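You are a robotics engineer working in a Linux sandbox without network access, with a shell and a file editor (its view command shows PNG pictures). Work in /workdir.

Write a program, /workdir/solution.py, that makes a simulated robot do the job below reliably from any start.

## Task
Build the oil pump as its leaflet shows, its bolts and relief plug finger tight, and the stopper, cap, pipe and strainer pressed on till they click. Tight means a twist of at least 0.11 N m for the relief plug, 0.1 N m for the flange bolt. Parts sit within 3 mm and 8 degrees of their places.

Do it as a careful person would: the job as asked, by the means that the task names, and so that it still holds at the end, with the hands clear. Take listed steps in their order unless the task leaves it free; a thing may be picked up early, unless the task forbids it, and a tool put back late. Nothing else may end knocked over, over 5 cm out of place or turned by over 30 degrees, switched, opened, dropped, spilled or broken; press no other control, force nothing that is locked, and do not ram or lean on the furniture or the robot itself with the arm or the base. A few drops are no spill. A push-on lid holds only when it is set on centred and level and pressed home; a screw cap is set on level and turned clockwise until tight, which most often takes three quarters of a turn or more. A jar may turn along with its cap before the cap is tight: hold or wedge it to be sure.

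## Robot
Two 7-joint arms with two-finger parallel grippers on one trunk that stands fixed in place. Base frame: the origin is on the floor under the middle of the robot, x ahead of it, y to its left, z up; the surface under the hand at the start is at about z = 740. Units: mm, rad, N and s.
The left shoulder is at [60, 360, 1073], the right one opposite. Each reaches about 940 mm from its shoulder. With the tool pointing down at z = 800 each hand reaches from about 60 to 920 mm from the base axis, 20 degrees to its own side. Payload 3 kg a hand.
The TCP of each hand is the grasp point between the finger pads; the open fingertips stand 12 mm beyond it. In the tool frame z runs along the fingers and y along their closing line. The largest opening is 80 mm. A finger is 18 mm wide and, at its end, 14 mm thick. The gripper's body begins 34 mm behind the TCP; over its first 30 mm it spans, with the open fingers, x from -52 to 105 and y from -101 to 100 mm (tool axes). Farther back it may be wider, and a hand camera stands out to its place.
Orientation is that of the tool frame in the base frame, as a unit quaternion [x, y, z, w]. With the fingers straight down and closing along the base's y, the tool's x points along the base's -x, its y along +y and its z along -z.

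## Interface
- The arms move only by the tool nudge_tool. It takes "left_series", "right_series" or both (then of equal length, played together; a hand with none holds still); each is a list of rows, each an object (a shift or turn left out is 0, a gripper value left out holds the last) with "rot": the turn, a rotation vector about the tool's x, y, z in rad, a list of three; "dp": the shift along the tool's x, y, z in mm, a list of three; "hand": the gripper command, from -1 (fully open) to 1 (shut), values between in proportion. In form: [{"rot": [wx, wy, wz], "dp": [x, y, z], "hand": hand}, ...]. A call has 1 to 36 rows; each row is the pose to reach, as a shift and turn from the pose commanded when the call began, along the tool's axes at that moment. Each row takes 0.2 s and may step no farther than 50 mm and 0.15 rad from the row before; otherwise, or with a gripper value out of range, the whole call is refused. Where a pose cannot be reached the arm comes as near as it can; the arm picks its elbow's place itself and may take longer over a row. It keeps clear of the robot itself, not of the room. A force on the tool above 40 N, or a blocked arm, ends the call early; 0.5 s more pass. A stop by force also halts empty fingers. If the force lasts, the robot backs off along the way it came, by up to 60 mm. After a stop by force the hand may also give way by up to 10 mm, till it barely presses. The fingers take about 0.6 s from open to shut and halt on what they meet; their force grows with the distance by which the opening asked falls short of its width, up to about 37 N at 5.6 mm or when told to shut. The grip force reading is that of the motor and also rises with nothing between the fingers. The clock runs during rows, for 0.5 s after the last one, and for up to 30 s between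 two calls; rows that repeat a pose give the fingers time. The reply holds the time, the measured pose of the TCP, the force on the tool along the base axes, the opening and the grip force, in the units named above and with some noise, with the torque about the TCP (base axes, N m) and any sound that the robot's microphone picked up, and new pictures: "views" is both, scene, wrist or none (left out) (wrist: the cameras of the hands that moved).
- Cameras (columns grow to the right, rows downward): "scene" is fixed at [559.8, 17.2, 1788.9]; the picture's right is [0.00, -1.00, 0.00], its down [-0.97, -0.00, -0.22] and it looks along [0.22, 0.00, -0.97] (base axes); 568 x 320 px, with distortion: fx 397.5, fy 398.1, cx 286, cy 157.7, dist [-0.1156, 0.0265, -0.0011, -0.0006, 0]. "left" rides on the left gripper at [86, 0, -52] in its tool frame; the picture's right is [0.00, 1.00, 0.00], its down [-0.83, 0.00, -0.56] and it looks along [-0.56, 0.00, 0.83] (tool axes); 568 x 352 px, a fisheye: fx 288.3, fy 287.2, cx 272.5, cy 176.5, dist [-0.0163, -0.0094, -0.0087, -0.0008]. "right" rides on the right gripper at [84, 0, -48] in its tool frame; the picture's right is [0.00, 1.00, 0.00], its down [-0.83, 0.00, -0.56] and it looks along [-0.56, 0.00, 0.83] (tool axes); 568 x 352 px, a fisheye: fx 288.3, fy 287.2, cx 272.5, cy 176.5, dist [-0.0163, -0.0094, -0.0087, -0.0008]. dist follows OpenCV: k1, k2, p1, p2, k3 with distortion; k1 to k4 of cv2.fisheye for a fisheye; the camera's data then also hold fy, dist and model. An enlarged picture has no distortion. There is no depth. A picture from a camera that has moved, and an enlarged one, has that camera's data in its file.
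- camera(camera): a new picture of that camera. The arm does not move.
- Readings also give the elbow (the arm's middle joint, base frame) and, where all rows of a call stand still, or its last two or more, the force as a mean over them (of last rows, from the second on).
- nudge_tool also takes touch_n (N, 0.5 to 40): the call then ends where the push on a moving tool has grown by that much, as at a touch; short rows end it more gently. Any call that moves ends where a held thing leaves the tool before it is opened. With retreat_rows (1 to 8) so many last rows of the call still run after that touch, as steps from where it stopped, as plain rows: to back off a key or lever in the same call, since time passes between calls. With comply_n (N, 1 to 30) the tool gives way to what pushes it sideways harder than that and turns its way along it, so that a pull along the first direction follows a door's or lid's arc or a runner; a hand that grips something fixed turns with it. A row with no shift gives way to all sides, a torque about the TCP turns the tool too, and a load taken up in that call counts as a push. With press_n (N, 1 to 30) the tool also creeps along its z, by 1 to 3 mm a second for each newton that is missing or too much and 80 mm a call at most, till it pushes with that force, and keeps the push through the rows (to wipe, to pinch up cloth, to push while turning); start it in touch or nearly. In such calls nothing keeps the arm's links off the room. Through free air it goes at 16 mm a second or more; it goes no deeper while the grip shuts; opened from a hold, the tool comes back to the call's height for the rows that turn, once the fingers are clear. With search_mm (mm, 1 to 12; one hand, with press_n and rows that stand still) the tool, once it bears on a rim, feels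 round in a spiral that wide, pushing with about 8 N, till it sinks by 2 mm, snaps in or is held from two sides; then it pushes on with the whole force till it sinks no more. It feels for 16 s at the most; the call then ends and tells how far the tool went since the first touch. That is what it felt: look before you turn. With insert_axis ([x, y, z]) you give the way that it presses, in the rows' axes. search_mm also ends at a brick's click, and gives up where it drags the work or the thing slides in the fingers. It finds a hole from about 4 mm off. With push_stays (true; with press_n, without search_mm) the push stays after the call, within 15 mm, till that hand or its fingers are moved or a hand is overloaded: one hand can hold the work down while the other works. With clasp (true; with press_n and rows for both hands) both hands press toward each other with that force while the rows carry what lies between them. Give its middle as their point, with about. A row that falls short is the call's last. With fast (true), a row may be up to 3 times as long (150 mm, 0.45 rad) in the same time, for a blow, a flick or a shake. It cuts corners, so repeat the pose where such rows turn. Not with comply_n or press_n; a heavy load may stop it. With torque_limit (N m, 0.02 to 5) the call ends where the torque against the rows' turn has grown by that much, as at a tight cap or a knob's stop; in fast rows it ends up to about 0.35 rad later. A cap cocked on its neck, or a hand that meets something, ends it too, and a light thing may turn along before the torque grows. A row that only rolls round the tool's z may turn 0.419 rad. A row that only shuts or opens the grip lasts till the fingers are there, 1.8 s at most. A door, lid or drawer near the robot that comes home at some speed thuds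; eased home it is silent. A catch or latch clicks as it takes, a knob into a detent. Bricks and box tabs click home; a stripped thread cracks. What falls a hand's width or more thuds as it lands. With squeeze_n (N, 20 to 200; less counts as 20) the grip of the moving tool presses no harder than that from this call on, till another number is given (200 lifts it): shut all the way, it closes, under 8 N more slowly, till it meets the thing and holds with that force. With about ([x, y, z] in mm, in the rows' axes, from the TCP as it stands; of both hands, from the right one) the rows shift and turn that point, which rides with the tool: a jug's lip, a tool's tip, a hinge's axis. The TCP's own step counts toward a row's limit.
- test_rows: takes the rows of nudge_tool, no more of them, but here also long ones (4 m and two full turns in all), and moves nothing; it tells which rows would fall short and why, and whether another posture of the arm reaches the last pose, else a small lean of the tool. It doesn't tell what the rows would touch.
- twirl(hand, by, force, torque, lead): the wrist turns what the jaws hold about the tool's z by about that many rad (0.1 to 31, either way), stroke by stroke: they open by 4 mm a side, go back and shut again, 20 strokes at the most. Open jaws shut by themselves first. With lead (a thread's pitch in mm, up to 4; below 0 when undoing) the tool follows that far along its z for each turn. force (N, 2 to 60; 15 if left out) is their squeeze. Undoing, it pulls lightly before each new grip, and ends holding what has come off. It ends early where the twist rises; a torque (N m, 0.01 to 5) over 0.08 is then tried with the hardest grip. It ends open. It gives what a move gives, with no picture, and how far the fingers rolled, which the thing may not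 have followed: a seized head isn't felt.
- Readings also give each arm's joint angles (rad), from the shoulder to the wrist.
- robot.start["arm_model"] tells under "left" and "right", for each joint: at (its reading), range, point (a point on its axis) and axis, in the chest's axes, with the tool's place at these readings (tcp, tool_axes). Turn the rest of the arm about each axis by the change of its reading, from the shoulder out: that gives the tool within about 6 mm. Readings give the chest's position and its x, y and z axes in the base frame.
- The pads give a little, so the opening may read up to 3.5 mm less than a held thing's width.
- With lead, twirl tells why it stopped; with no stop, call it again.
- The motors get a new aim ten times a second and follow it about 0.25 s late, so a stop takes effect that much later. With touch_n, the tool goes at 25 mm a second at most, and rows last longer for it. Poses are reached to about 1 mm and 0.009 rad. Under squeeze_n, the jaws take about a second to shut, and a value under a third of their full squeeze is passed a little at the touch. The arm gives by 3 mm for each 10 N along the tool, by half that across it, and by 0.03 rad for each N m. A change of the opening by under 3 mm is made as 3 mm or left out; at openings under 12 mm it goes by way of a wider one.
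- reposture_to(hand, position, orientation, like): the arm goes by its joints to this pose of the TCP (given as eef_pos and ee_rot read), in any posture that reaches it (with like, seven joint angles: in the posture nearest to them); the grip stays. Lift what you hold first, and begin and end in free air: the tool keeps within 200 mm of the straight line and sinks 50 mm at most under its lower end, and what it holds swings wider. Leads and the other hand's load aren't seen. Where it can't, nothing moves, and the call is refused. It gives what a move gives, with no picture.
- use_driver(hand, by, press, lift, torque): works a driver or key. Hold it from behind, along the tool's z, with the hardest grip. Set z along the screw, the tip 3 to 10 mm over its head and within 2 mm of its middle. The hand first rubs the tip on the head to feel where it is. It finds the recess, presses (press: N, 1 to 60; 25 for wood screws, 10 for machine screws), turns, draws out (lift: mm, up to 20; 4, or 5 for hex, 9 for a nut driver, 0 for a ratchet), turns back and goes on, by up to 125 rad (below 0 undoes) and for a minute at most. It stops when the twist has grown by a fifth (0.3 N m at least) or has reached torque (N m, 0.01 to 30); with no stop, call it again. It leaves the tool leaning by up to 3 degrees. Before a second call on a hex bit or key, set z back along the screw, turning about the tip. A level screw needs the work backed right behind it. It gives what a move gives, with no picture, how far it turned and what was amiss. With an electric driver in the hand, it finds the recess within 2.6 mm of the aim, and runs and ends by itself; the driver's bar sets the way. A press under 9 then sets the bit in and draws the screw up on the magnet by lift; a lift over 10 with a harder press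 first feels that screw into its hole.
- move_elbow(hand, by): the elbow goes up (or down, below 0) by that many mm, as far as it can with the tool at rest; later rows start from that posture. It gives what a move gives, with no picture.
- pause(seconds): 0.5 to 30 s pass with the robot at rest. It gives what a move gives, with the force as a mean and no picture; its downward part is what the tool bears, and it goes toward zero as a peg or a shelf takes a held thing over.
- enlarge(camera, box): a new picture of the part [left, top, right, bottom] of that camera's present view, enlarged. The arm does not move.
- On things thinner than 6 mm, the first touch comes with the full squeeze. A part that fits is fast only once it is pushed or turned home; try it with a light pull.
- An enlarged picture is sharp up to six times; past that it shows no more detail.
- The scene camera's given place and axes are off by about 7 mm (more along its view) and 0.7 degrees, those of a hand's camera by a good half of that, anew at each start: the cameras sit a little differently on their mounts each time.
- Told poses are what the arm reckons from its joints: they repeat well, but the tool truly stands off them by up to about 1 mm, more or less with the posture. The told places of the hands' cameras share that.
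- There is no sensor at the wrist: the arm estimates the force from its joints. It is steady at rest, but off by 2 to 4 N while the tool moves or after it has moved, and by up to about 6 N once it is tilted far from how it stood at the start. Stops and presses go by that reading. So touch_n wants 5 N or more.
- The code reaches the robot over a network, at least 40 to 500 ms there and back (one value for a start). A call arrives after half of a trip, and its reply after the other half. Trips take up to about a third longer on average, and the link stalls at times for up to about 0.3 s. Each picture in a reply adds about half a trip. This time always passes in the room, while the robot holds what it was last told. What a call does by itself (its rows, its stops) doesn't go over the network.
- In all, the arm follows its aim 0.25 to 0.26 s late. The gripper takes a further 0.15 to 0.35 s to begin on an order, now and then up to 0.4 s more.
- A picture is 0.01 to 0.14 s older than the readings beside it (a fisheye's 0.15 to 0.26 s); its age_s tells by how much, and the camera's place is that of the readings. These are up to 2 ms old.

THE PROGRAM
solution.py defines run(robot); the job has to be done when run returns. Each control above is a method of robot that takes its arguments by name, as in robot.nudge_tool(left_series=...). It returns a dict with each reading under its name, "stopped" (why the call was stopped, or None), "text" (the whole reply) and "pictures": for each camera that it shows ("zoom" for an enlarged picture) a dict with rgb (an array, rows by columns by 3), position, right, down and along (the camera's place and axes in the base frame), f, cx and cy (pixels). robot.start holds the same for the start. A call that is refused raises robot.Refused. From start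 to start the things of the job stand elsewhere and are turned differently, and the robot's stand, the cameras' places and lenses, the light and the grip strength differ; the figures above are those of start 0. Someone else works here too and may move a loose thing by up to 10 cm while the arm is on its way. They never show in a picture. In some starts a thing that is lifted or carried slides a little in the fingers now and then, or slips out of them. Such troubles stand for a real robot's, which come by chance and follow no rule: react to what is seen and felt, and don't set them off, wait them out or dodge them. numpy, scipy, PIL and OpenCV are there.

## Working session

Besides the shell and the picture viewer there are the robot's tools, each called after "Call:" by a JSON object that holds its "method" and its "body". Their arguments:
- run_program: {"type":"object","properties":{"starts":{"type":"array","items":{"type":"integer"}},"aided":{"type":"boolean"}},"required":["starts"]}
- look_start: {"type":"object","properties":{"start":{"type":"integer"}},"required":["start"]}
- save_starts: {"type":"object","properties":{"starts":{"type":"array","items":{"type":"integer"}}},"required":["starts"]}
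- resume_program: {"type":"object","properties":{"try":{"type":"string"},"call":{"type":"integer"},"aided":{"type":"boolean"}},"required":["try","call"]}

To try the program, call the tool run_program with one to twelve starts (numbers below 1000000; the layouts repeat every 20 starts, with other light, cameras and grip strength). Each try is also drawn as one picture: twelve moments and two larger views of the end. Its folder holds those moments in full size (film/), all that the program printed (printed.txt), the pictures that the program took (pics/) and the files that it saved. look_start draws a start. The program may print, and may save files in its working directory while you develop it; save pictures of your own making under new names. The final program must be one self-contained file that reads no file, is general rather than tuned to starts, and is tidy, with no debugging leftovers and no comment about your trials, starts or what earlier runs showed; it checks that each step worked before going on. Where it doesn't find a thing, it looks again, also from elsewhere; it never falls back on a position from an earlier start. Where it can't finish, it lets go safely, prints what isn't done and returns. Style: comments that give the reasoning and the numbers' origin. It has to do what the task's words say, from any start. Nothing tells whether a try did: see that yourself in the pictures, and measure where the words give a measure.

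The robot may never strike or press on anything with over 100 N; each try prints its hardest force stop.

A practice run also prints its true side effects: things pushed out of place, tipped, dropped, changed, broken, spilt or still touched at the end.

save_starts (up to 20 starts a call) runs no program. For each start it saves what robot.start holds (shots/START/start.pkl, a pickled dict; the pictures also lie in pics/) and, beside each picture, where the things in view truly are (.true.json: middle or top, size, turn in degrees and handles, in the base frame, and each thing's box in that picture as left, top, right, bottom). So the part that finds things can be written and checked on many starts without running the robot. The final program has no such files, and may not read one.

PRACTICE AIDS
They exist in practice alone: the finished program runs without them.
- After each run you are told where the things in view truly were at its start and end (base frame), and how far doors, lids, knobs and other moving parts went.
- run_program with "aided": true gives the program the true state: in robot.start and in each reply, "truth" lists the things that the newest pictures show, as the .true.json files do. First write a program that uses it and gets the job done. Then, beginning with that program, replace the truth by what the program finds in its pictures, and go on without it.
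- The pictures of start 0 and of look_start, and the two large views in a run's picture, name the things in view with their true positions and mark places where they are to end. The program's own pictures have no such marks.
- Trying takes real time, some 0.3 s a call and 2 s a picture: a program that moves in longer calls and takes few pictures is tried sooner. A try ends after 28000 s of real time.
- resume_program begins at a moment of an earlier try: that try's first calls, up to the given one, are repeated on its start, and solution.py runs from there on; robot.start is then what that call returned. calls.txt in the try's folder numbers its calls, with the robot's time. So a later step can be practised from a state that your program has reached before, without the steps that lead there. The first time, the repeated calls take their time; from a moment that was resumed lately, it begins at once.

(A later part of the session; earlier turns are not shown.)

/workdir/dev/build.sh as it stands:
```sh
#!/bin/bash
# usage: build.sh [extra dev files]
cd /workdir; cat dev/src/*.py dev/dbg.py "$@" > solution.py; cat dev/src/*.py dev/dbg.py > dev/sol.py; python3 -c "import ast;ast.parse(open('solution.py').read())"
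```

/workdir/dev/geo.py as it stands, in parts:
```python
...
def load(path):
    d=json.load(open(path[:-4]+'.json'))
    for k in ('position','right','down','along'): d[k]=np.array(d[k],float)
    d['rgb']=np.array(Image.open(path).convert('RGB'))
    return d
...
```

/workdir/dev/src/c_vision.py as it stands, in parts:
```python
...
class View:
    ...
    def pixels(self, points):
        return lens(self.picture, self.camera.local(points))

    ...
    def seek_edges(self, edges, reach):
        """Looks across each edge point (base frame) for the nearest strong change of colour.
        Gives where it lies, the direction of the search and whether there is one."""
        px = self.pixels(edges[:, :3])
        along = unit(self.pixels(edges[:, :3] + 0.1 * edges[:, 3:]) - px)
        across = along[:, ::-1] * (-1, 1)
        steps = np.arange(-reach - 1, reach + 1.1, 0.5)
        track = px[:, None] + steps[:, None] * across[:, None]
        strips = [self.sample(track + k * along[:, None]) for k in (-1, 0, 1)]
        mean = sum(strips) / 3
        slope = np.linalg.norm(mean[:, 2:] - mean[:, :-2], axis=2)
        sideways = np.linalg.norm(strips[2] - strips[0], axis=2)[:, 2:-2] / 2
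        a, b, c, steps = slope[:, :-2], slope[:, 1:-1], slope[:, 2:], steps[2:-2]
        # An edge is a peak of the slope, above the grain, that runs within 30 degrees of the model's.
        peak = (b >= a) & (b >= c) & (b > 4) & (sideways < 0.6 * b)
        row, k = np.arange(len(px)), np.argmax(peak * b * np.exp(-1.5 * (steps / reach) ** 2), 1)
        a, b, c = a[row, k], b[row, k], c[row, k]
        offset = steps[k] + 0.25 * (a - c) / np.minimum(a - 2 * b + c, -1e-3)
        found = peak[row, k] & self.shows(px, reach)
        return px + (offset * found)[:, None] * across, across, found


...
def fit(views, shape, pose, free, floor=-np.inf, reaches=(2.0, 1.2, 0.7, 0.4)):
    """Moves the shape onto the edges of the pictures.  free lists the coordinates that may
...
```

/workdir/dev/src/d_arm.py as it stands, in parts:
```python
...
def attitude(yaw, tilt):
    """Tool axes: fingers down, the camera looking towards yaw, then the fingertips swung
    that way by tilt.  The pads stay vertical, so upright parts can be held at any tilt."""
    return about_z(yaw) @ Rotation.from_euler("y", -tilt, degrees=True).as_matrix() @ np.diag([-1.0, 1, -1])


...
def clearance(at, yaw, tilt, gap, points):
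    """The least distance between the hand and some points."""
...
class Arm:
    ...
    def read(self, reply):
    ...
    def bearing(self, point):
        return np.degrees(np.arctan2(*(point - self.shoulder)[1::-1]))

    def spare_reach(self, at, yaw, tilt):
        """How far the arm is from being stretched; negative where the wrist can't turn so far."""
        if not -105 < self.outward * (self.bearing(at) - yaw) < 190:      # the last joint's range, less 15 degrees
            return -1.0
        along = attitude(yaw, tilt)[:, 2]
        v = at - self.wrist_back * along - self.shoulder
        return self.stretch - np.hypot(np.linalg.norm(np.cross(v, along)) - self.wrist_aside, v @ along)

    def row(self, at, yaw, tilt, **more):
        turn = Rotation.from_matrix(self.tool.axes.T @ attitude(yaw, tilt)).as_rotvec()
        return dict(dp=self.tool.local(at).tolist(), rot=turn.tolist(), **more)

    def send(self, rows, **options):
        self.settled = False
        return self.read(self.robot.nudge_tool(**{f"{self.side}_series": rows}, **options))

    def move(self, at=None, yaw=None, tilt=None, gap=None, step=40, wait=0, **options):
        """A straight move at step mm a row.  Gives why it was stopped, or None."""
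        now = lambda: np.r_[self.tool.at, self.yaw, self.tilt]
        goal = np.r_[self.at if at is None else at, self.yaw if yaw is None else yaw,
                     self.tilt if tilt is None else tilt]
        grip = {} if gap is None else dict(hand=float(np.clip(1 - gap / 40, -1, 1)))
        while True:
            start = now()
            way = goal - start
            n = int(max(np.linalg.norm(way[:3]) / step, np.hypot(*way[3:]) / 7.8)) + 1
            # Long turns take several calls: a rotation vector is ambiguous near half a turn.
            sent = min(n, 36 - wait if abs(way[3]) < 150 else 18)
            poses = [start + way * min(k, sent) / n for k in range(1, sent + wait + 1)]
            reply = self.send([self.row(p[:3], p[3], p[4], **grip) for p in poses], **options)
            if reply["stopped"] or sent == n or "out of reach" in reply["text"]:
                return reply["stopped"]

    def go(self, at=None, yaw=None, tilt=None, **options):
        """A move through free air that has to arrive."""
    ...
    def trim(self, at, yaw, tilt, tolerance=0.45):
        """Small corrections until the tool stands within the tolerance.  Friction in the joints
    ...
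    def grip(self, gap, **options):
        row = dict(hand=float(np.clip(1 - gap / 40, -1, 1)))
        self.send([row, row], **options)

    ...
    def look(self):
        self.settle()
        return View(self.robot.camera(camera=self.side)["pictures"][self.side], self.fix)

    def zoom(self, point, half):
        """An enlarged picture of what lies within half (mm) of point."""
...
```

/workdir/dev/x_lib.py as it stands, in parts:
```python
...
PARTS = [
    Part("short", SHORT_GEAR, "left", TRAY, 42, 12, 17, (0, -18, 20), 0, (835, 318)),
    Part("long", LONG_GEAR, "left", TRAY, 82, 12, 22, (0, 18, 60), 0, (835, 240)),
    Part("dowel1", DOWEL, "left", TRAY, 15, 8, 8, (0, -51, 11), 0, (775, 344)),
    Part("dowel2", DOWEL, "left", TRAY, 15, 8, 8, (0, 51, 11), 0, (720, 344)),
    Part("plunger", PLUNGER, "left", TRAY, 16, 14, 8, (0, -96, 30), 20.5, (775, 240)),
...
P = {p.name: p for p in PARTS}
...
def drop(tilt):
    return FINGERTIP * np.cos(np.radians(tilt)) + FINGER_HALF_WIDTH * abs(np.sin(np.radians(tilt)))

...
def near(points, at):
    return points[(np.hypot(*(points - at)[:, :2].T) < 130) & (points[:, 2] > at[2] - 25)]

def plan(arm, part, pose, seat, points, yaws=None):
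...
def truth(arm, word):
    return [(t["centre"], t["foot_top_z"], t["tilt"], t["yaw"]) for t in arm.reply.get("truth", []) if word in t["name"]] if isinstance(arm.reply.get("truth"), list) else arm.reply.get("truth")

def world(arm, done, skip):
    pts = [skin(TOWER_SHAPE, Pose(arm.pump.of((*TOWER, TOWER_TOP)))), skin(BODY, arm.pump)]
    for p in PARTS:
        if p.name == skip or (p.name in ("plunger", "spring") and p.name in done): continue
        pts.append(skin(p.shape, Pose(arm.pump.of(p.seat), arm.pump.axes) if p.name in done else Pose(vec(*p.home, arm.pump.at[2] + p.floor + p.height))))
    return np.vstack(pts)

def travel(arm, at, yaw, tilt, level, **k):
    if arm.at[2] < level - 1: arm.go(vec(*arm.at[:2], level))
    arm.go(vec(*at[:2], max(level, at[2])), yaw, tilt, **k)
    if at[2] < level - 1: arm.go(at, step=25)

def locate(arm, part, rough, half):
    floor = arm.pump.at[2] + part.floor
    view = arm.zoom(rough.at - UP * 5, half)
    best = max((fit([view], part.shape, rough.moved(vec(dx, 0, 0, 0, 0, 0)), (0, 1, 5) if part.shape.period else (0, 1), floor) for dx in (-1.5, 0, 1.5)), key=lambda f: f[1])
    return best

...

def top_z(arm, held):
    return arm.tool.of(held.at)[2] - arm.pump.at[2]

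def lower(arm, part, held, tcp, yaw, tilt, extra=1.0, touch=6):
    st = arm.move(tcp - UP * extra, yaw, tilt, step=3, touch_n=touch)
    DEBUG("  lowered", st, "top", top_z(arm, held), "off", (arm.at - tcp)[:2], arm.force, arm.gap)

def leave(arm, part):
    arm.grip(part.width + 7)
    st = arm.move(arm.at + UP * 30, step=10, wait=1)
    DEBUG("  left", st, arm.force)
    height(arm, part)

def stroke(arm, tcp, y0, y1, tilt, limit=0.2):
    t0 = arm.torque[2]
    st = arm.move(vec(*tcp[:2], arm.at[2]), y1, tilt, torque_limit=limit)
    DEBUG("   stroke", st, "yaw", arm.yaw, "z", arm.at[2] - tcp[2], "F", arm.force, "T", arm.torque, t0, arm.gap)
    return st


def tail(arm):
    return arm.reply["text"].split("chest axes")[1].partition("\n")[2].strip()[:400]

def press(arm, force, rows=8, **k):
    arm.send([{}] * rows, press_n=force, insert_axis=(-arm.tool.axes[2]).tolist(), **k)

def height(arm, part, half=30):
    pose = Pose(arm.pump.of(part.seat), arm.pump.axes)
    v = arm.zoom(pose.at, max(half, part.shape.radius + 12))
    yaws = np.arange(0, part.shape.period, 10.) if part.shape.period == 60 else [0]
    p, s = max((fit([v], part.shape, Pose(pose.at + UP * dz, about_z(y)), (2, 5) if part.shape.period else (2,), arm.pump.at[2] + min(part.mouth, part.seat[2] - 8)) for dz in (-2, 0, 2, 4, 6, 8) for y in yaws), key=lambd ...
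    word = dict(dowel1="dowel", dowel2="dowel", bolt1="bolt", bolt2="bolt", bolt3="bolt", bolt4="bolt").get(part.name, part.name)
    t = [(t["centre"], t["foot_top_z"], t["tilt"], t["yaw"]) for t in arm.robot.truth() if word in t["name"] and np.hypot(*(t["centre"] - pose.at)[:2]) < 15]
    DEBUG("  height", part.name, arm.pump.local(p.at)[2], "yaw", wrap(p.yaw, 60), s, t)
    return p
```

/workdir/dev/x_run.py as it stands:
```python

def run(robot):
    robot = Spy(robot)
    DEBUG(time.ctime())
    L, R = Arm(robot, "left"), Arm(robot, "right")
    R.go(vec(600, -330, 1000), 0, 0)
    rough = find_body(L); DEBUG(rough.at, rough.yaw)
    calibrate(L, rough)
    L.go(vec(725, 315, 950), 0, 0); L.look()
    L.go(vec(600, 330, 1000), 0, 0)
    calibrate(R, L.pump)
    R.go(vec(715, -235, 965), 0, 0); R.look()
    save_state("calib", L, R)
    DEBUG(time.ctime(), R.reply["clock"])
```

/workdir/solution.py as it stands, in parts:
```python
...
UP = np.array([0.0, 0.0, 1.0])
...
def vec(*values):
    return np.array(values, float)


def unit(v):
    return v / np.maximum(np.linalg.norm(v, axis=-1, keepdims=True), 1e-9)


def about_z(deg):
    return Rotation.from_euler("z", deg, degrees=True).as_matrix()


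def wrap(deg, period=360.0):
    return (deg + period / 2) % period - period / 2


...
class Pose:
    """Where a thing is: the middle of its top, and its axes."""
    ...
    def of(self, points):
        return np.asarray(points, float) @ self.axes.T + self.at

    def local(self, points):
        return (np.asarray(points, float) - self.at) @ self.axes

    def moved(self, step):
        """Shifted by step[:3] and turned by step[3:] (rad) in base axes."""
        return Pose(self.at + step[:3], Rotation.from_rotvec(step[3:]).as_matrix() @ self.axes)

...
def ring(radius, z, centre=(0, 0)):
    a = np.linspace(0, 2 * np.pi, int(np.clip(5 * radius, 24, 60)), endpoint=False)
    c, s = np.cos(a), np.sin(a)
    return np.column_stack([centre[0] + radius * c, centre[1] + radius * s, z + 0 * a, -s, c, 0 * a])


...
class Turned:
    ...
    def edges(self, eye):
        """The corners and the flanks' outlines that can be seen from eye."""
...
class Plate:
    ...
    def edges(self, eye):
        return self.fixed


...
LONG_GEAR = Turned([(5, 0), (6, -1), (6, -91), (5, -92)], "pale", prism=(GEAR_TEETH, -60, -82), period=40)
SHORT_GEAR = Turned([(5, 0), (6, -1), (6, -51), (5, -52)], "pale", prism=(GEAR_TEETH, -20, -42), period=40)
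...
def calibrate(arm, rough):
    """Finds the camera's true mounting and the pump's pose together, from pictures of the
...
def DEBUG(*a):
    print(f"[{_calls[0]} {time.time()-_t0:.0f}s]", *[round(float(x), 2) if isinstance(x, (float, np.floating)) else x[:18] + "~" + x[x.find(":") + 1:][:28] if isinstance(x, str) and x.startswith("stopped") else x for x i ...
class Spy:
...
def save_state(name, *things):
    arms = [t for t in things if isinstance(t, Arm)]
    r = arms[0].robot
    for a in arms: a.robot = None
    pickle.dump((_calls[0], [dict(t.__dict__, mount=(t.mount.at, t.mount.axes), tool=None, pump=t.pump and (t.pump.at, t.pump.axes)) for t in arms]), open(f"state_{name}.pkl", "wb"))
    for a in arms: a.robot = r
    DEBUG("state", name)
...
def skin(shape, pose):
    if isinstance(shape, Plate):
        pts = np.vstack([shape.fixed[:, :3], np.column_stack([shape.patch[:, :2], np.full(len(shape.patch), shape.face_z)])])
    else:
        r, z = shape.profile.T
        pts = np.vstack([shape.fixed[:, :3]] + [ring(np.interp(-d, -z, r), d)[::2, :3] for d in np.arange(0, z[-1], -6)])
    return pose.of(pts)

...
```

```bash
cd /workdir
python3 - <<'E'
p='/workdir/dev/src/d_arm.py'; s=open(p).read()
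a=s.index("    def row(self"); b=s.index("    def send(self")
s=s[:a]+'''    def row(self, at, axes, **more):
        turn = Rotation.from_matrix(self.tool.axes.T @ axes).as_rotvec()
        return dict(dp=self.tool.local(at).tolist(), rot=turn.tolist(), **more)

'''+s[b:]
s=s.replace('''            n = int(max(np.linalg.norm(way[:3]) / step, np.hypot(*way[3:]) / 7.8)) + 1
''','''            askew = Rotation.from_matrix(attitude(*start[3:]).T @ self.tool.axes)
            n = int(max(np.linalg.norm(way[:3]) / step, (np.hypot(*way[3:]) + np.degrees(askew.magnitude())) / 8.3)) + 1
''')
s=s.replace('''            poses = [start + way * min(k, sent) / n for k in range(1, sent + wait + 1)]
            reply = self.send([self.row(p[:3], p[3], p[4], **grip) for p in poses], **options)
''','''            shares = [min(k, sent) / n for k in range(1, sent + wait + 1)]
            reply = self.send([self.row(start[:3] + s * way[:3], attitude(*(start + s * way)[3:])
                                        @ (askew ** (1 - s)).as_matrix(), **grip) for s in shares], **options)
''')
open(p,'w').write(s)
p='/workdir/dev/src/c_vision.py'; s=open(p).read()
s=s.replace('''        px = self.pixels(edges[:, :3])
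        along''','''        px = self.pixels(edges[:, :3])
        if not len(px):
            return px, px, np.zeros(0, bool)
        along''')
open(p,'w').write(s)

p='/workdir/dev/x_lib.py'; s=open(p).read()
s=s.replace("(0, -51, 11)","(0, -51, 11.5)").replace("(0, 51, 11)","(0, 51, 11.5)")
a=s.index("def locate("); b=s.index("def top_z(")
s=s[:a]+'''def locate(views, part, rough, floor, free):
    return max((fit(views, part.shape, rough.moved(vec(*(dx * unit(rough.at - views[0].camera.at)[:2]), 0, 0, 0, 0)), free + ((5,) if part.shape.period else ()), floor) for dx in (-3, 0, 3)), key=lambda f: f[1])

def word(part):
    return dict(short="short", long="long").get(part.name, part.name.rstrip("1234"))

def true_near(arm, part, pose):
    c = pose.of((0, 0, -part.shape.length / 2))
    t = [t for t in arm.robot.truth() if word(part) in t["name"]]
    if not t: return None
    t = min(t, key=lambda t: np.linalg.norm(t["centre"] - c))
    return ("true-", (t["centre"] - c).round(1).tolist(), t["tilt"], t["yaw"])

def pick(arm, part, done, yaws=None, offset=(0, 0, 0), fixed=None):
    rough = Pose(vec(*part.home, arm.pump.at[2] + part.floor + part.height))
    seat = Pose(arm.pump.of(part.seat), arm.pump.axes)
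    floor = arm.pump.at[2] + part.floor
    pts = world(arm, done, part.name)
    if yaws is None and part.shape.period == 60: yaws = np.arange(-180, 181, 60.)
    c, y0, y1, tilt = fixed or plan(arm, part, Pose(rough.at + offset), Pose(seat.at + offset, seat.axes), pts, yaws)
    DEBUG(part.name, "plan", c, y0, y1, tilt)
    up = UP * (drop(tilt) - part.bite) + offset
    if arm.at[2] < 880: arm.go(vec(*arm.at[:2], 885))
    arm.go(vec(*(rough.at + up)[:2], 890), y0, tilt, gap=max(part.width + 10, 45) if part.shape.radius < 60 else 80)
    v1 = arm.zoom(rough.at - UP * 5, part.shape.radius + 18)
    p1, s1 = locate([v1], part, rough, floor, (0, 1))
    if s1 < 0.45:
        t = true_near(arm, part, rough); DEBUG("  MOVED?", s1, t)
        arm.look(); t = true_near(arm, part, rough); DEBUG("  MOVED?", s1, t)
        rough = Pose(rough.at + (*t[1][:2], 0), about_z(t[3] + 90))
        arm.go(vec(*(rough.at + up)[:2], 890), y0, tilt)
        v1 = arm.zoom(rough.at - UP * 5, part.shape.radius + 18)
        p1, s1 = locate([v1], part, rough, floor, (0, 1))
    if part.shape.period: y0 += p1.yaw; y1 += p1.yaw * (part.shape.period == 60)
    up = UP * (drop(tilt) - part.bite) + p1.axes @ offset
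    arm.go(p1.at + up + UP * (part.bite + 6), y0, tilt, gap=part.width + 10, step=25)
    v2 = arm.zoom(p1.at - UP * 5, part.shape.radius + 18)
    p2, s2 = locate([v2], part, p1, floor, (0, 1))
    p3, s3 = fit([v1, v2], part.shape, p1, (0, 1, 2) + ((5,) if part.shape.period else ()), floor)
    DEBUG("  seen", p1.at - rough.at, s1, p2.at - rough.at, s2, p3.at - rough.at, p3.yaw, s3, true_near(arm, part, p1))
    pose = p1
    st = arm.move(pose.at + up, y0, tilt, step=5, touch_n=8)
    arm.trim(pose.at + up, y0, tilt, 0.8)
    arm.grip(0, squeeze_n=20 if part.name in ("gasket", "spring") else 200)
    held = Pose(arm.tool.local(pose.at), arm.tool.axes.T @ pose.axes)
    held.at[1] = (attitude(y0, tilt).T @ (pose.axes @ -np.array(offset)))[1]
    DEBUG("  grip", st, arm.at - pose.at - up, arm.gap, arm.reply[arm.side + "_grip_force"], arm.force)
    st = arm.move(arm.at + UP * 25, step=10)
    DEBUG("  lifted", st, arm.gap, arm.force, tail(arm))
    return held, y1, tilt

def in_hand(arm, part, held):
    pose = Pose(arm.tool.of(held.at), arm.tool.axes @ held.axes)
    view = arm.zoom(pose.at - UP * min(part.shape.length, 50) / 2, max(part.shape.radius, min(part.shape.length, 50) / 2) + 12)
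    p, s = fit([view], part.shape, pose, (0, 1) + ((5,) if part.shape.period else ()))
    DEBUG("  in hand", (p.at - pose.at) @ about_z(arm.yaw), wrap(p.yaw - pose.yaw), s, arm.gap, true_near(arm, part, pose))

def above(arm, part, held, yaw, tilt):
    seat = arm.pump.of(part.seat)
    tcp = seat - attitude(yaw, tilt) @ held.at
    hover = tcp + UP * (arm.pump.at[2] + part.mouth + part.shape.length + 4 - seat[2])
    travel(arm, hover, yaw, tilt, max(885, 870 + part.shape.length, hover[2]))
    arm.trim(hover, yaw, tilt)
    in_hand(arm, part, held)
    return tcp

'''+s[b:]
s=s.replace('''    DEBUG("  lowered", st, "top", top_z(arm, held), "off", (arm.at - tcp)[:2], arm.force, arm.gap)''','''    DEBUG("  lowered", st, "top", top_z(arm, held), "off", (arm.at - tcp)[:2], arm.force, arm.gap, tail(arm) if not st else "")''')
s=s.replace('''    word = dict(dowel1="dowel", dowel2="dowel", bolt1="bolt", bolt2="bolt", bolt3="bolt", bolt4="bolt").get(part.name, part.name)
''','').replace('if word in t["name"] and np.hypot','if word(part) in t["name"] and np.hypot')
s+='''
def twirl(arm, **k):
    arm.read(arm.robot.twirl(hand=arm.side, **k)); arm.settled = False
    DEBUG("  twirl", k, arm.at, arm.yaw, arm.tilt, arm.gap, arm.force, arm.torque, arm.reply["clock"], tail(arm))

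def park(arm):
    if arm.at[2] < 900: arm.go(vec(*arm.at[:2], 905))
    arm.go(vec(620, 300 * arm.outward, 960), 0, 0)

def run_in(arm, part, pitch, lean):
    seat = arm.pump.of(part.seat)
    yaw = arm.bearing(seat)
    along = attitude(yaw, lean)[:, 2]
    travel(arm, seat + UP * 40, yaw, lean, 890, gap=part.width + 12)
    for k in range(3):
        p = height(arm, part)
        top = vec(*seat[:2], p.at[2])
        arm.move(top - UP * part.bite / 2 - along * (12 - part.bite / 2 + 1.0 * (lean > 0)), yaw, lean, step=8, gap=part.width + 12, touch_n=8)
        arm.trim(top - UP * part.bite / 2 - along * (12 - part.bite / 2 + 1.0 * (lean > 0)), yaw, lean)
        DEBUG("  start", arm.at, arm.reply["clock"])
        twirl(arm, by=31, force=15, torque=0.2, lead=pitch)
        said = tail(arm)
        arm.move(arm.at + UP * 20, step=10)
        arm.go(seat + UP * 40, yaw, lean)
        if "tight" in said or "twist" in said: break
    height(arm, part)
'''
open(p,'w').write(s)
open('/workdir/dev/x_run.py','w').write('''
def one(L, R, n, done):
    part = P[n]; arm = L if part.side == "left" else R; other = R if arm is L else L
    if abs(other.at[1]) < 280: park(other)
    if n == "gasket": held, yaw, tilt = pick(arm, part, done, offset=vec(-32.35, 0, 0), fixed=(0, 90, 90, 12))
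    elif n == "cover": held, yaw, tilt = pick(arm, part, done, fixed=(0, 0, 0, 15))
    else: held, yaw, tilt = pick(arm, part, done)
    if n in ("gasket", "cover"): yaw += arm.pump.yaw
    tcp = above(arm, part, held, yaw, tilt)
    lower(arm, part, held, tcp, yaw, tilt, extra=-4.5 if n == "gasket" else 1.0, touch=7)
    if n[:-1] == "dowel" or n in ("stopper", "cap", "pipe", "strainer"):
        for f in (10, 20, 28):
            press(arm, f, 5); DEBUG("  press", f, top_z(arm, held), (arm.at - tcp)[:2], arm.force, tail(arm))
            if "click" in tail(arm): break
    if n in ("cover", "collar", "sprocket", "short", "long") and top_z(arm, held) > part.seat[2] + 1:
        press(arm, 10, 5); DEBUG("  press", 10, top_z(arm, held), (arm.at - tcp)[:2], arm.force, tail(arm))
    if n == "plug" or n[:-1] == "bolt":
        press(arm, 5, 3); DEBUG("  press", 5, top_z(arm, held), (arm.at - tcp)[:2], arm.force, tail(arm))
        stroke(arm, tcp, yaw, yaw - 45, tilt, 0.5)
        leave(arm, part)
        save_state(n + "_set", L, R)
        w = R if n in ("plug", "bolt2") else L
        if w is R: park(L)
        run_in(w, part, 1.5 if n == "plug" else 1.25, 9.5 if n == "bolt2" else 0)
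    else:
        leave(arm, part)

def run(robot):
    robot = Spy(robot)
    L, R = Arm(robot, "left"), Arm(robot, "right")
    R.go(vec(600, -330, 1000), 0, 0)
    calibrate(L, Pose(vec(780, 50, 802)))
    park(L)
    calibrate(R, L.pump)
    park(R)
    save_state("calib", L, R)
    done = []
    for part in PARTS:
        try:
            one(L, R, part.name, done)
        except Exception as e:
            import traceback; DEBUG("FAILED", part.name, traceback.format_exc())
            for a in (L, R):
                a.grip(60); park(a)
        done.append(part.name)
        save_state(part.name, L, R)
    park(L); park(R)
''')
E
dev/build.sh dev/x_lib.py dev/x_run.py; python3 - <<'E'
import sys; sys.path.insert(0,'/workdir')
import os; os.chdir('/workdir')
from solution import *
import scipy; print(scipy.__version__, Rotation.from_rotvec([0,0,.1])**0.5)
class Rb: start=pickle.load(open('shots/2/start.pkl','rb'))
A={s:Arm(Rb,s) for s in ('left','right')}
done=[]
for part in PARTS:
    arm=A[part.side]; arm.pump=Pose(vec(780,50,802))
    rough = Pose(vec(*part.home, arm.pump.at[2] + part.floor + part.height)); seat = Pose(arm.pump.of(part.seat))
    pts=world(arm,done,part.name); t=time.time()
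    if part.name=='gasket':
        at=seat.at+vec(-32.35,0,drop(12)-5+4.5); print('gasket',clearance(at,90,12,45,near(pts,at)),arm.spare_reach(at,90,12))
    elif part.name=='cover':
        at=seat.at+vec(0,0,drop(15)-11); print('cover',clearance(at,0,15,67,near(pts,at)),arm.spare_reach(at,0,15),arm.spare_reach(rough.at,0,15))
    else: print(part.name, plan(arm,part,rough,seat,pts,np.arange(-180,181,60.) if part.shape.period==60 else None),round(time.time()-t,1))
    done.append(part.name)
E
```

```text
1.16.1 Rotation.from_matrix(array([[ 1.  , -0.05,  0.  ],
                            [ 0.05,  1.  ,  0.  ],
                            [ 0.  ,  0.  ,  1.  ]]))
short (np.float64(-73.5891573489541), np.float64(-40.0), np.float64(-40.0), 5) 0.2
long (np.float64(-82.46927060711795), np.float64(-10.0), np.float64(-10.0), 5) 0.1
dowel1 (np.float64(-55.5912088159544), np.float64(-10.0), np.float64(-40.0), 10) 1.1
dowel2 (np.float64(-63.45276055866749), np.float64(0.0), np.float64(60.0), 0) 1.5
plunger (np.float64(-42.197566881149996), np.float64(20.0), np.float64(-30.0), 14) 0.5
spring (np.float64(-43.996350617581186), np.float64(-20.0), np.float64(-30.0), 14) 0.7
plug (np.float64(-52.889131098530854), np.float64(0.0), np.float64(-30.0), 14) 0.3
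gasket 0.8760588878350397 24.48922588910807
cover 4.627450994144819 19.982722222622897 47.459374109153714
bolt1 (np.float64(-67.45600268857147), np.float64(0.0), np.float64(-20.0), 0) 0.9
bolt2 (np.float64(-48.657131750808475), np.float64(0.0), np.float64(-20.0), 18) 0.5
bolt3 (np.float64(-59.55381284395911), np.float64(0.0), np.float64(0.0), 5) 0.8
bolt4 (np.float64(-64.86619087809899), np.float64(0.0), np.float64(-20.0), 0) 1.7
stopper (np.float64(-62.25596402723693), np.float64(0.0), np.float64(-20.0), 14) 0.9
collar (np.float64(-45.66606334478233), np.float64(0.0), np.float64(20.0), 14) 0.5
sprocket (np.float64(-64.96279720357644), np.float64(40.0), np.float64(40.0), 18) 0.4
cap (np.float64(-45.37908707876919), np.float64(10.0), np.float64(30.0), 18) 0.4
pipe (np.float64(-84.96985700405367), np.float64(0.0), np.float64(-20.0), 0) 0.5
strainer (np.float64(-79.7132937264883), np.float64(10.0), np.float64(30.0), 5) 0.3
```

```bash
cd /workdir; python3 - <<'E'
import sys; sys.path.insert(0,'/workdir')
from solution import *
pump=Pose(vec(780,50,802))
for tilt in (8,10,12,14,16,18):
  for dy in (0,1,2):
    at=pump.at+vec(-32.35,dy,2+drop(tilt)-5+4.5)
    print(tilt,dy,[round(clearance(at,90,tilt,45,(lambda p:p[p[:,2]>803])(np.vstack([skin(sh,Pose(pump.of(s)))]+[Pose(pump.of(s)).of(ring(6,z)[:,:3]) for z in range(-1,-20,-1)]))),1) for sh,s in ((LONG_GEAR,(0,18,60)),(SHORT_GEAR,(0,-18,20)))],end=' | ')
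  print()
E
```

```text
8 0 [np.float64(-0.9), np.float64(1.9)] | 8 1 [np.float64(-1.7), np.float64(2.6)] | 8 2 [np.float64(-2.6), np.float64(3.3)] | 
10 0 [np.float64(0.3), np.float64(1.6)] | 10 1 [np.float64(-0.6), np.float64(2.3)] | 10 2 [np.float64(-1.5), np.float64(3.0)] | 
12 0 [np.float64(0.9), np.float64(1.3)] | 12 1 [np.float64(-0.1), np.float64(2.1)] | 12 2 [np.float64(-1.0), np.float64(2.7)] | 
14 0 [np.float64(0.4), np.float64(1.0)] | 14 1 [np.float64(-0.3), np.float64(1.8)] | 14 2 [np.float64(-0.5), np.float64(2.5)] | 
16 0 [np.float64(0.5), np.float64(0.8)] | 16 1 [np.float64(0.2), np.float64(1.5)] | 16 2 [np.float64(-0.3), np.float64(2.2)] | 
18 0 [np.float64(0.9), np.float64(0.5)] | 18 1 [np.float64(0.4), np.float64(1.2)] | 18 2 [np.float64(-0.6), np.float64(1.9)] | 
```

Call:
{"method": "run_program", "body": {"starts": [22,23,24,25], "aided": true}}

```text
start 22: the program crashed; ended at 575 s after 307 calls; force stops 0; side effects: none; picture: runs/017_start22/film.png
truly, at the start (base frame, mm): long shafted gear middle [835.0, 239.0, 802.0], turned -90.0 degrees; short shafted gear middle [835.0, 317.0, 782.0], turned -90.0 degrees; dowel pin middle [775.0, 344.0, 770.0], turned -90.0 degrees; dowel pin middle [720.0, 344.0, 770.0], turned -90.0 degrees; relief plunger middle [775.0, 240.0, 771.0], turned -90.0 degrees; relief spring middle [775.0, 292.0, 771.0], turned -90.0 degrees; pump gasket middle [695.0, -168.0, 761.0], turned -90.0 degrees; pump cover middle [835.0, -168.0, 765.0], turned -90.0 degrees; shaft collar middle [850.0, -272.0, 757.0], turned -90.0 degrees; drive sprocket middle [780.0, -295.0, 757.0], turned -90.0 degrees; relief plug middle [775.0, 395.0, 770.0], turned -90.0 degrees; flange bolt middle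 [720.0, 240.0, 773.0], turned -90.0 degrees; flange bolt middle [720.0, 292.0, 773.0], turned -90.0 degrees; flange bolt middle [668.0, 240.0, 773.0], turned -90.0 degrees; flange bolt middle [668.0, 292.0, 773.0], turned -90.0 degrees; outlet stopper middle [720.0, 395.0, 768.0], turned -90.0 degrees
truly, at the end (base frame, mm): long shafted gear middle [780.0, 67.0, 816.0], turned -94.0 degrees; short shafted gear middle [780.0, 31.0, 796.0], turned -91.0 degrees; dowel pin middle [780.0, -1.0, 806.0], turned -125.0 degrees; dowel pin middle [780.0, 100.0, 805.0], turned -30.0 degrees; relief plunger middle [780.0, -46.0, 781.0], turned -134.0 degrees; relief spring middle [780.0, -47.0, 803.0], turned -95.0 degrees; pump gasket middle [781.0, 49.0, 803.0], turned -90.0 degrees; pump cover middle [781.0, 50.0, 817.0], turned -90.0 degrees; shaft collar middle [850.0, -272.0, 757.0], turned -90.0 degrees; drive sprocket middle [780.0, -295.0, 757.0], turned -90.0 degrees; relief plug middle [780.0, -46.0, 826.0], turned -120.0 degrees; flange bolt middle [750.0, 98.0, 812.0], turned 159.0 degrees; flange bolt middle [720.0, 292.0, 773.0], turned -90.0 degrees; flange bolt middle [668.0, 240.0, 773.0], turned -90.0 degrees; flange bolt middle [668.0, 292.0, 773.0], turned -90.0 degrees; outlet stopper middle [720.0, 395.0, 768.0], turned -90.0 degrees
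Traceback (most recent call last):
  File "solution.py", line 874, in run
    one(L, R, part.name, done)
    ~~~^^^^^^^^^^^^^^^^^^^^^^^
  File "solution.py", line 858, in one
    run_in(w, part, 1.5 if n == "plug" else 1.25, 9.5 if n == "bolt2" else 0)
    ~~~~~~^^^^^^^^^^^^^^^^^^^^^^^^^^^^^^^^^^^^^^^^^^^^^^^^^^^^^^^^^^^^^^^^^^^
  File "solution.py", line 832, in run_in
    arm.go(seat + UP * 40, yaw, lean)
    ~~~~~~^^^^^^^^^^^^^^^^^^^^^^^^^^^
  File "solution.py", line 491, in go
    raise Trouble(f"the {self.side} hand didn't get to {np.round(goal)}: {stopped or 'out of reach'}")
<run_path>.Trouble: the left hand didn't get to [750.  98. 867.]: out of reach

During handling of the above exception, another exception occurred:

Traceback (most recent call last):
  File "solution.py", line 878, in run
    a.grip(60); park(a)
                ~~~~^^^
  File "solution.py", line 816, in park
    arm.go(vec(620, 300 * arm.outward, 960), 0, 0)
    ~~~~~~^^^^^^^^^^^^^^^^^^^^^^^^^^^^^^^^^^^^^^^^
  File "solution.py", line 491, in go
    raise Trouble(f"the {self.side} hand didn't get to {np.round(goal)}: {stopped or 'out of reach'}")
<run_path>.Trouble: the left hand didn't get to [620. 300. 960.]: out of reach

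start 23: the program crashed; ended at 598 s after 304 calls; force stops 0; side effects: none; picture: runs/017_start23/film.png
truly, at the start (base frame, mm): long shafted gear middle [835.0, 239.0, 802.0], turned -90.0 degrees; short shafted gear middle [835.0, 317.0, 782.0], turned -90.0 degrees; dowel pin middle [775.0, 344.0, 770.0], turned -90.0 degrees; dowel pin middle [720.0, 344.0, 770.0], turned -90.0 degrees; relief plunger middle [775.0, 240.0, 771.0], turned -90.0 degrees; relief spring middle [775.0, 292.0, 771.0], turned -90.0 degrees; pump gasket middle [695.0, -168.0, 761.0], turned -90.0 degrees; pump cover middle [835.0, -168.0, 765.0], turned -90.0 degrees; shaft collar middle [850.0, -272.0, 757.0], turned -90.0 degrees; drive sprocket middle [780.0, -295.0, 757.0], turned -90.0 degrees; relief plug middle [775.0, 395.0, 770.0], turned -90.0 degrees; flange bolt middle [720.0, 240.0, 773.0], turned -90.0 degrees; flange bolt middle [720.0, 292.0, 773.0], turned -90.0 degrees; flange bolt middle [668.0, 240.0, 773.0], turned -90.0 degrees; flange bolt middle [668.0, 292.0, 773.0], turned -90.0 degrees; outlet stopper middle [720.0, 395.0, 768.0], turned -90.0 degrees
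truly, at the end (base frame, mm): long shafted gear middle [781.0, 67.0, 816.0], turned -91.0 degrees; short shafted gear middle [781.0, 31.0, 796.0], turned -93.0 degrees; dowel pin middle [781.0, -1.0, 804.0], turned -126.0 degrees; dowel pin middle [729.0, 303.0, 776.0], turned -79.0 degrees; relief plunger middle [780.0, -46.0, 781.0], turned -134.0 degrees; relief spring middle [780.0, -45.0, 803.0], turned -93.0 degrees; pump gasket middle [781.0, 50.0, 803.0], turned -90.0 degrees; pump cover middle [781.0, 50.0, 817.0], turned -90.0 degrees; shaft collar middle [850.0, -272.0, 757.0], turned -90.0 degrees; drive sprocket middle [780.0, -295.0, 757.0], turned -90.0 degrees; relief plug middle [780.0, -46.0, 826.0], turned -120.0 degrees; flange bolt middle [750.0, 98.0, 813.0], turned -141.0 degrees; flange bolt middle [720.0, 292.0, 773.0], turned -90.0 degrees; flange bolt middle [668.0, 240.0, 773.0], turned -90.0 degrees; flange bolt middle [668.0, 292.0, 773.0], turned -90.0 degrees; outlet stopper middle [720.0, 395.0, 768.0], turned -90.0 degrees
Traceback (most recent call last):
  File "solution.py", line 874, in run
    one(L, R, part.name, done)
    ~~~^^^^^^^^^^^^^^^^^^^^^^^
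  File "solution.py", line 858, in one
    run_in(w, part, 1.5 if n == "plug" else 1.25, 9.5 if n == "bolt2" else 0)
    ~~~~~~^^^^^^^^^^^^^^^^^^^^^^^^^^^^^^^^^^^^^^^^^^^^^^^^^^^^^^^^^^^^^^^^^^^
  File "solution.py", line 832, in run_in
    arm.go(seat + UP * 40, yaw, lean)
    ~~~~~~^^^^^^^^^^^^^^^^^^^^^^^^^^^
  File "solution.py", line 491, in go
    raise Trouble(f"the {self.side} hand didn't get to {np.round(goal)}: {stopped or 'out of reach'}")
<run_path>.Trouble: the left hand didn't get to [751.  98. 868.]: out of reach

During handling of the above exception, another exception occurred:

Traceback (most recent call last):
  File "solution.py", line 878, in run
    a.grip(60); park(a)
                ~~~~^^^
  File "solution.py", line 816, in park
    arm.go(vec(620, 300 * arm.outward, 960), 0, 0)
    ~~~~~~^^^^^^^^^^^^^^^^^^^^^^^^^^^^^^^^^^^^^^^^
  File "solution.py", line 491, in go
    raise Trouble(f"the {self.side} hand didn't get to {np.round(goal)}: {stopped or 'out of reach'}")
<run_path>.Trouble: the left hand didn't get to [620. 300. 960.]: out of reach

start 24: the program crashed; ended at 641 s after 301 calls; force stops 0; side effects: none; picture: runs/017_start24/film.png
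truly, at the start (base frame, mm): long shafted gear middle [835.0, 240.0, 802.0], turned -90.0 degrees; short shafted gear middle [835.0, 318.0, 782.0], turned -90.0 degrees; dowel pin middle [775.0, 344.0, 770.0], turned -90.0 degrees; dowel pin middle [720.0, 344.0, 770.0], turned -90.0 degrees; relief plunger middle [775.0, 240.0, 771.0], turned -90.0 degrees; relief spring middle [775.0, 292.0, 771.0], turned -90.0 degrees; pump gasket middle [695.0, -168.0, 761.0], turned -90.0 degrees; pump cover middle [835.0, -168.0, 765.0], turned -90.0 degrees; shaft collar middle [850.0, -272.0, 757.0], turned -90.0 degrees; drive sprocket middle [780.0, -295.0, 757.0], turned -90.0 degrees; relief plug middle [775.0, 395.0, 770.0], turned -90.0 degrees; flange bolt middle [720.0, 240.0, 773.0], turned -90.0 degrees; flange bolt middle [720.0, 292.0, 773.0], turned -90.0 degrees; flange bolt middle [668.0, 240.0, 773.0], turned -90.0 degrees; flange bolt middle [668.0, 292.0, 773.0], turned -90.0 degrees; outlet stopper middle [720.0, 395.0, 768.0], turned -90.0 degrees
truly, at the end (base frame, mm): long shafted gear middle [780.0, 67.0, 816.0], turned -95.0 degrees; short shafted gear middle [780.0, 31.0, 796.0], turned -90.0 degrees; dowel pin middle [780.0, -1.0, 805.0], turned -126.0 degrees; dowel pin middle [781.0, 101.0, 806.0], turned -30.0 degrees; relief plunger middle [780.0, -46.0, 781.0], turned -140.0 degrees; relief spring middle [781.0, -46.0, 803.0], turned -106.0 degrees; pump gasket middle [780.0, 50.0, 803.0], turned -90.0 degrees; pump cover middle [781.0, 50.0, 817.0], turned -90.0 degrees; shaft collar middle [850.0, -272.0, 757.0], turned -90.0 degrees; drive sprocket middle [780.0, -295.0, 757.0], turned -90.0 degrees; relief plug middle [780.0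, -46.0, 826.0], turned -120.0 degrees; flange bolt middle [750.0, 98.0, 812.0], turned 159.0 degrees; flange bolt middle [720.0, 292.0, 773.0], turned -90.0 degrees; flange bolt middle [668.0, 240.0, 773.0], turned -90.0 degrees; flange bolt middle [668.0, 292.0, 773.0], turned -90.0 degrees; outlet stopper middle [720.0, 395.0, 768.0], turned -90.0 degrees
Traceback (most recent call last):
  File "solution.py", line 874, in run
    one(L, R, part.name, done)
    ~~~^^^^^^^^^^^^^^^^^^^^^^^
  File "solution.py", line 858, in one
    run_in(w, part, 1.5 if n == "plug" else 1.25, 9.5 if n == "bolt2" else 0)
    ~~~~~~^^^^^^^^^^^^^^^^^^^^^^^^^^^^^^^^^^^^^^^^^^^^^^^^^^^^^^^^^^^^^^^^^^^
  File "solution.py", line 832, in run_in
    arm.go(seat + UP * 40, yaw, lean)
    ~~~~~~^^^^^^^^^^^^^^^^^^^^^^^^^^^
  File "solution.py", line 491, in go
    raise Trouble(f"the {self.side} hand didn't get to {np.round(goal)}: {stopped or 'out of reach'}")
<run_path>.Trouble: the left hand didn't get to [750.  98. 866.]: out of reach

During handling of the above exception, another exception occurred:

Traceback (most recent call last):
  File "solution.py", line 878, in run
    a.grip(60); park(a)
                ~~~~^^^
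  File "solution.py", line 816, in park
    arm.go(vec(620, 300 * arm.outward, 960), 0, 0)
    ~~~~~~^^^^^^^^^^^^^^^^^^^^^^^^^^^^^^^^^^^^^^^^
  File "solution.py", line 491, in go
    raise Trouble(f"the {self.side} hand didn't get to {np.round(goal)}: {stopped or 'out of reach'}")
<run_path>.Trouble: the left hand didn't get to [620. 300. 960.]: out of reach

start 25: the program crashed; ended at 567 s after 306 calls; force stops 0; side effects: none; picture: runs/017_start25/film.png
truly, at the start (base frame, mm): long shafted gear middle [835.0, 239.0, 802.0], turned -90.0 degrees; short shafted gear middle [835.0, 317.0, 782.0], turned -90.0 degrees; dowel pin middle [775.0, 344.0, 770.0], turned -90.0 degrees; dowel pin middle [720.0, 344.0, 770.0], turned -90.0 degrees; relief plunger middle [775.0, 240.0, 771.0], turned -90.0 degrees; relief spring middle [775.0, 292.0, 771.0], turned -90.0 degrees; pump gasket middle [695.0, -168.0, 761.0], turned -90.0 degrees; pump cover middle [835.0, -168.0, 765.0], turned -90.0 degrees; shaft collar middle [850.0, -272.0, 757.0], turned -90.0 degrees; drive sprocket middle [780.0, -295.0, 757.0], turned -90.0 degrees; relief plug middle [775.0, 395.0, 770.0], turned -90.0 degrees; flange bolt middle [720.0, 240.0, 773.0], turned -90.0 degrees; flange bolt middle [720.0, 292.0, 773.0], turned -90.0 degrees; flange bolt middle [668.0, 240.0, 773.0], turned -90.0 degrees; flange bolt middle [668.0, 292.0, 773.0], turned -90.0 degrees; outlet stopper middle [720.0, 395.0, 768.0], turned -90.0 degrees
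truly, at the end (base frame, mm): long shafted gear middle [780.0, 67.0, 816.0], turned -94.0 degrees; short shafted gear middle [780.0, 31.0, 796.0], turned -90.0 degrees; dowel pin middle [780.0, -1.0, 805.0], turned -127.0 degrees; dowel pin middle [781.0, 101.0, 803.0], turned -30.0 degrees; relief plunger middle [780.0, -46.0, 781.0], turned -135.0 degrees; relief spring middle [780.0, -46.0, 803.0], turned -95.0 degrees; pump gasket middle [780.0, 50.0, 803.0], turned -90.0 degrees; pump cover middle [781.0, 50.0, 817.0], turned -90.0 degrees; shaft collar middle [850.0, -272.0, 757.0], turned -90.0 degrees; drive sprocket middle [780.0, -295.0, 757.0], turned -90.0 degrees; relief plug middle [780.0, -46.0, 826.0], turned -120.0 degrees; flange bolt middle [750.0, 98.0, 812.0], turned 160.0 degrees; flange bolt middle [720.0, 292.0, 773.0], turned -90.0 degrees; flange bolt middle [668.0, 240.0, 773.0], turned -90.0 degrees; flange bolt middle [668.0, 292.0, 773.0], turned -90.0 degrees; outlet stopper middle [720.0, 395.0, 768.0], turned -90.0 degrees
Traceback (most recent call last):
  File "solution.py", line 874, in run
    one(L, R, part.name, done)
    ~~~^^^^^^^^^^^^^^^^^^^^^^^
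  File "solution.py", line 858, in one
    run_in(w, part, 1.5 if n == "plug" else 1.25, 9.5 if n == "bolt2" else 0)
    ~~~~~~^^^^^^^^^^^^^^^^^^^^^^^^^^^^^^^^^^^^^^^^^^^^^^^^^^^^^^^^^^^^^^^^^^^
  File "solution.py", line 832, in run_in
    arm.go(seat + UP * 40, yaw, lean)
    ~~~~~~^^^^^^^^^^^^^^^^^^^^^^^^^^^
  File "solution.py", line 491, in go
    raise Trouble(f"the {self.side} hand didn't get to {np.round(goal)}: {stopped or 'out of reach'}")
<run_path>.Trouble: the left hand didn't get to [750.  98. 867.]: out of reach

During handling of the above exception, another exception occurred:

Traceback (most recent call last):
  File "solution.py", line 878, in run
    a.grip(60); park(a)
                ~~~~^^^
  File "solution.py", line 816, in park
    arm.go(vec(620, 300 * arm.outward, 960), 0, 0)
    ~~~~~~^^^^^^^^^^^^^^^^^^^^^^^^^^^^^^^^^^^^^^^^
  File "solution.py", line 491, in go
    raise Trouble(f"the {self.side} hand didn't get to {np.round(goal)}: {stopped or 'out of reach'}")
<run_path>.Trouble: the left hand didn't get to [620. 300. 960.]: out of reach
```

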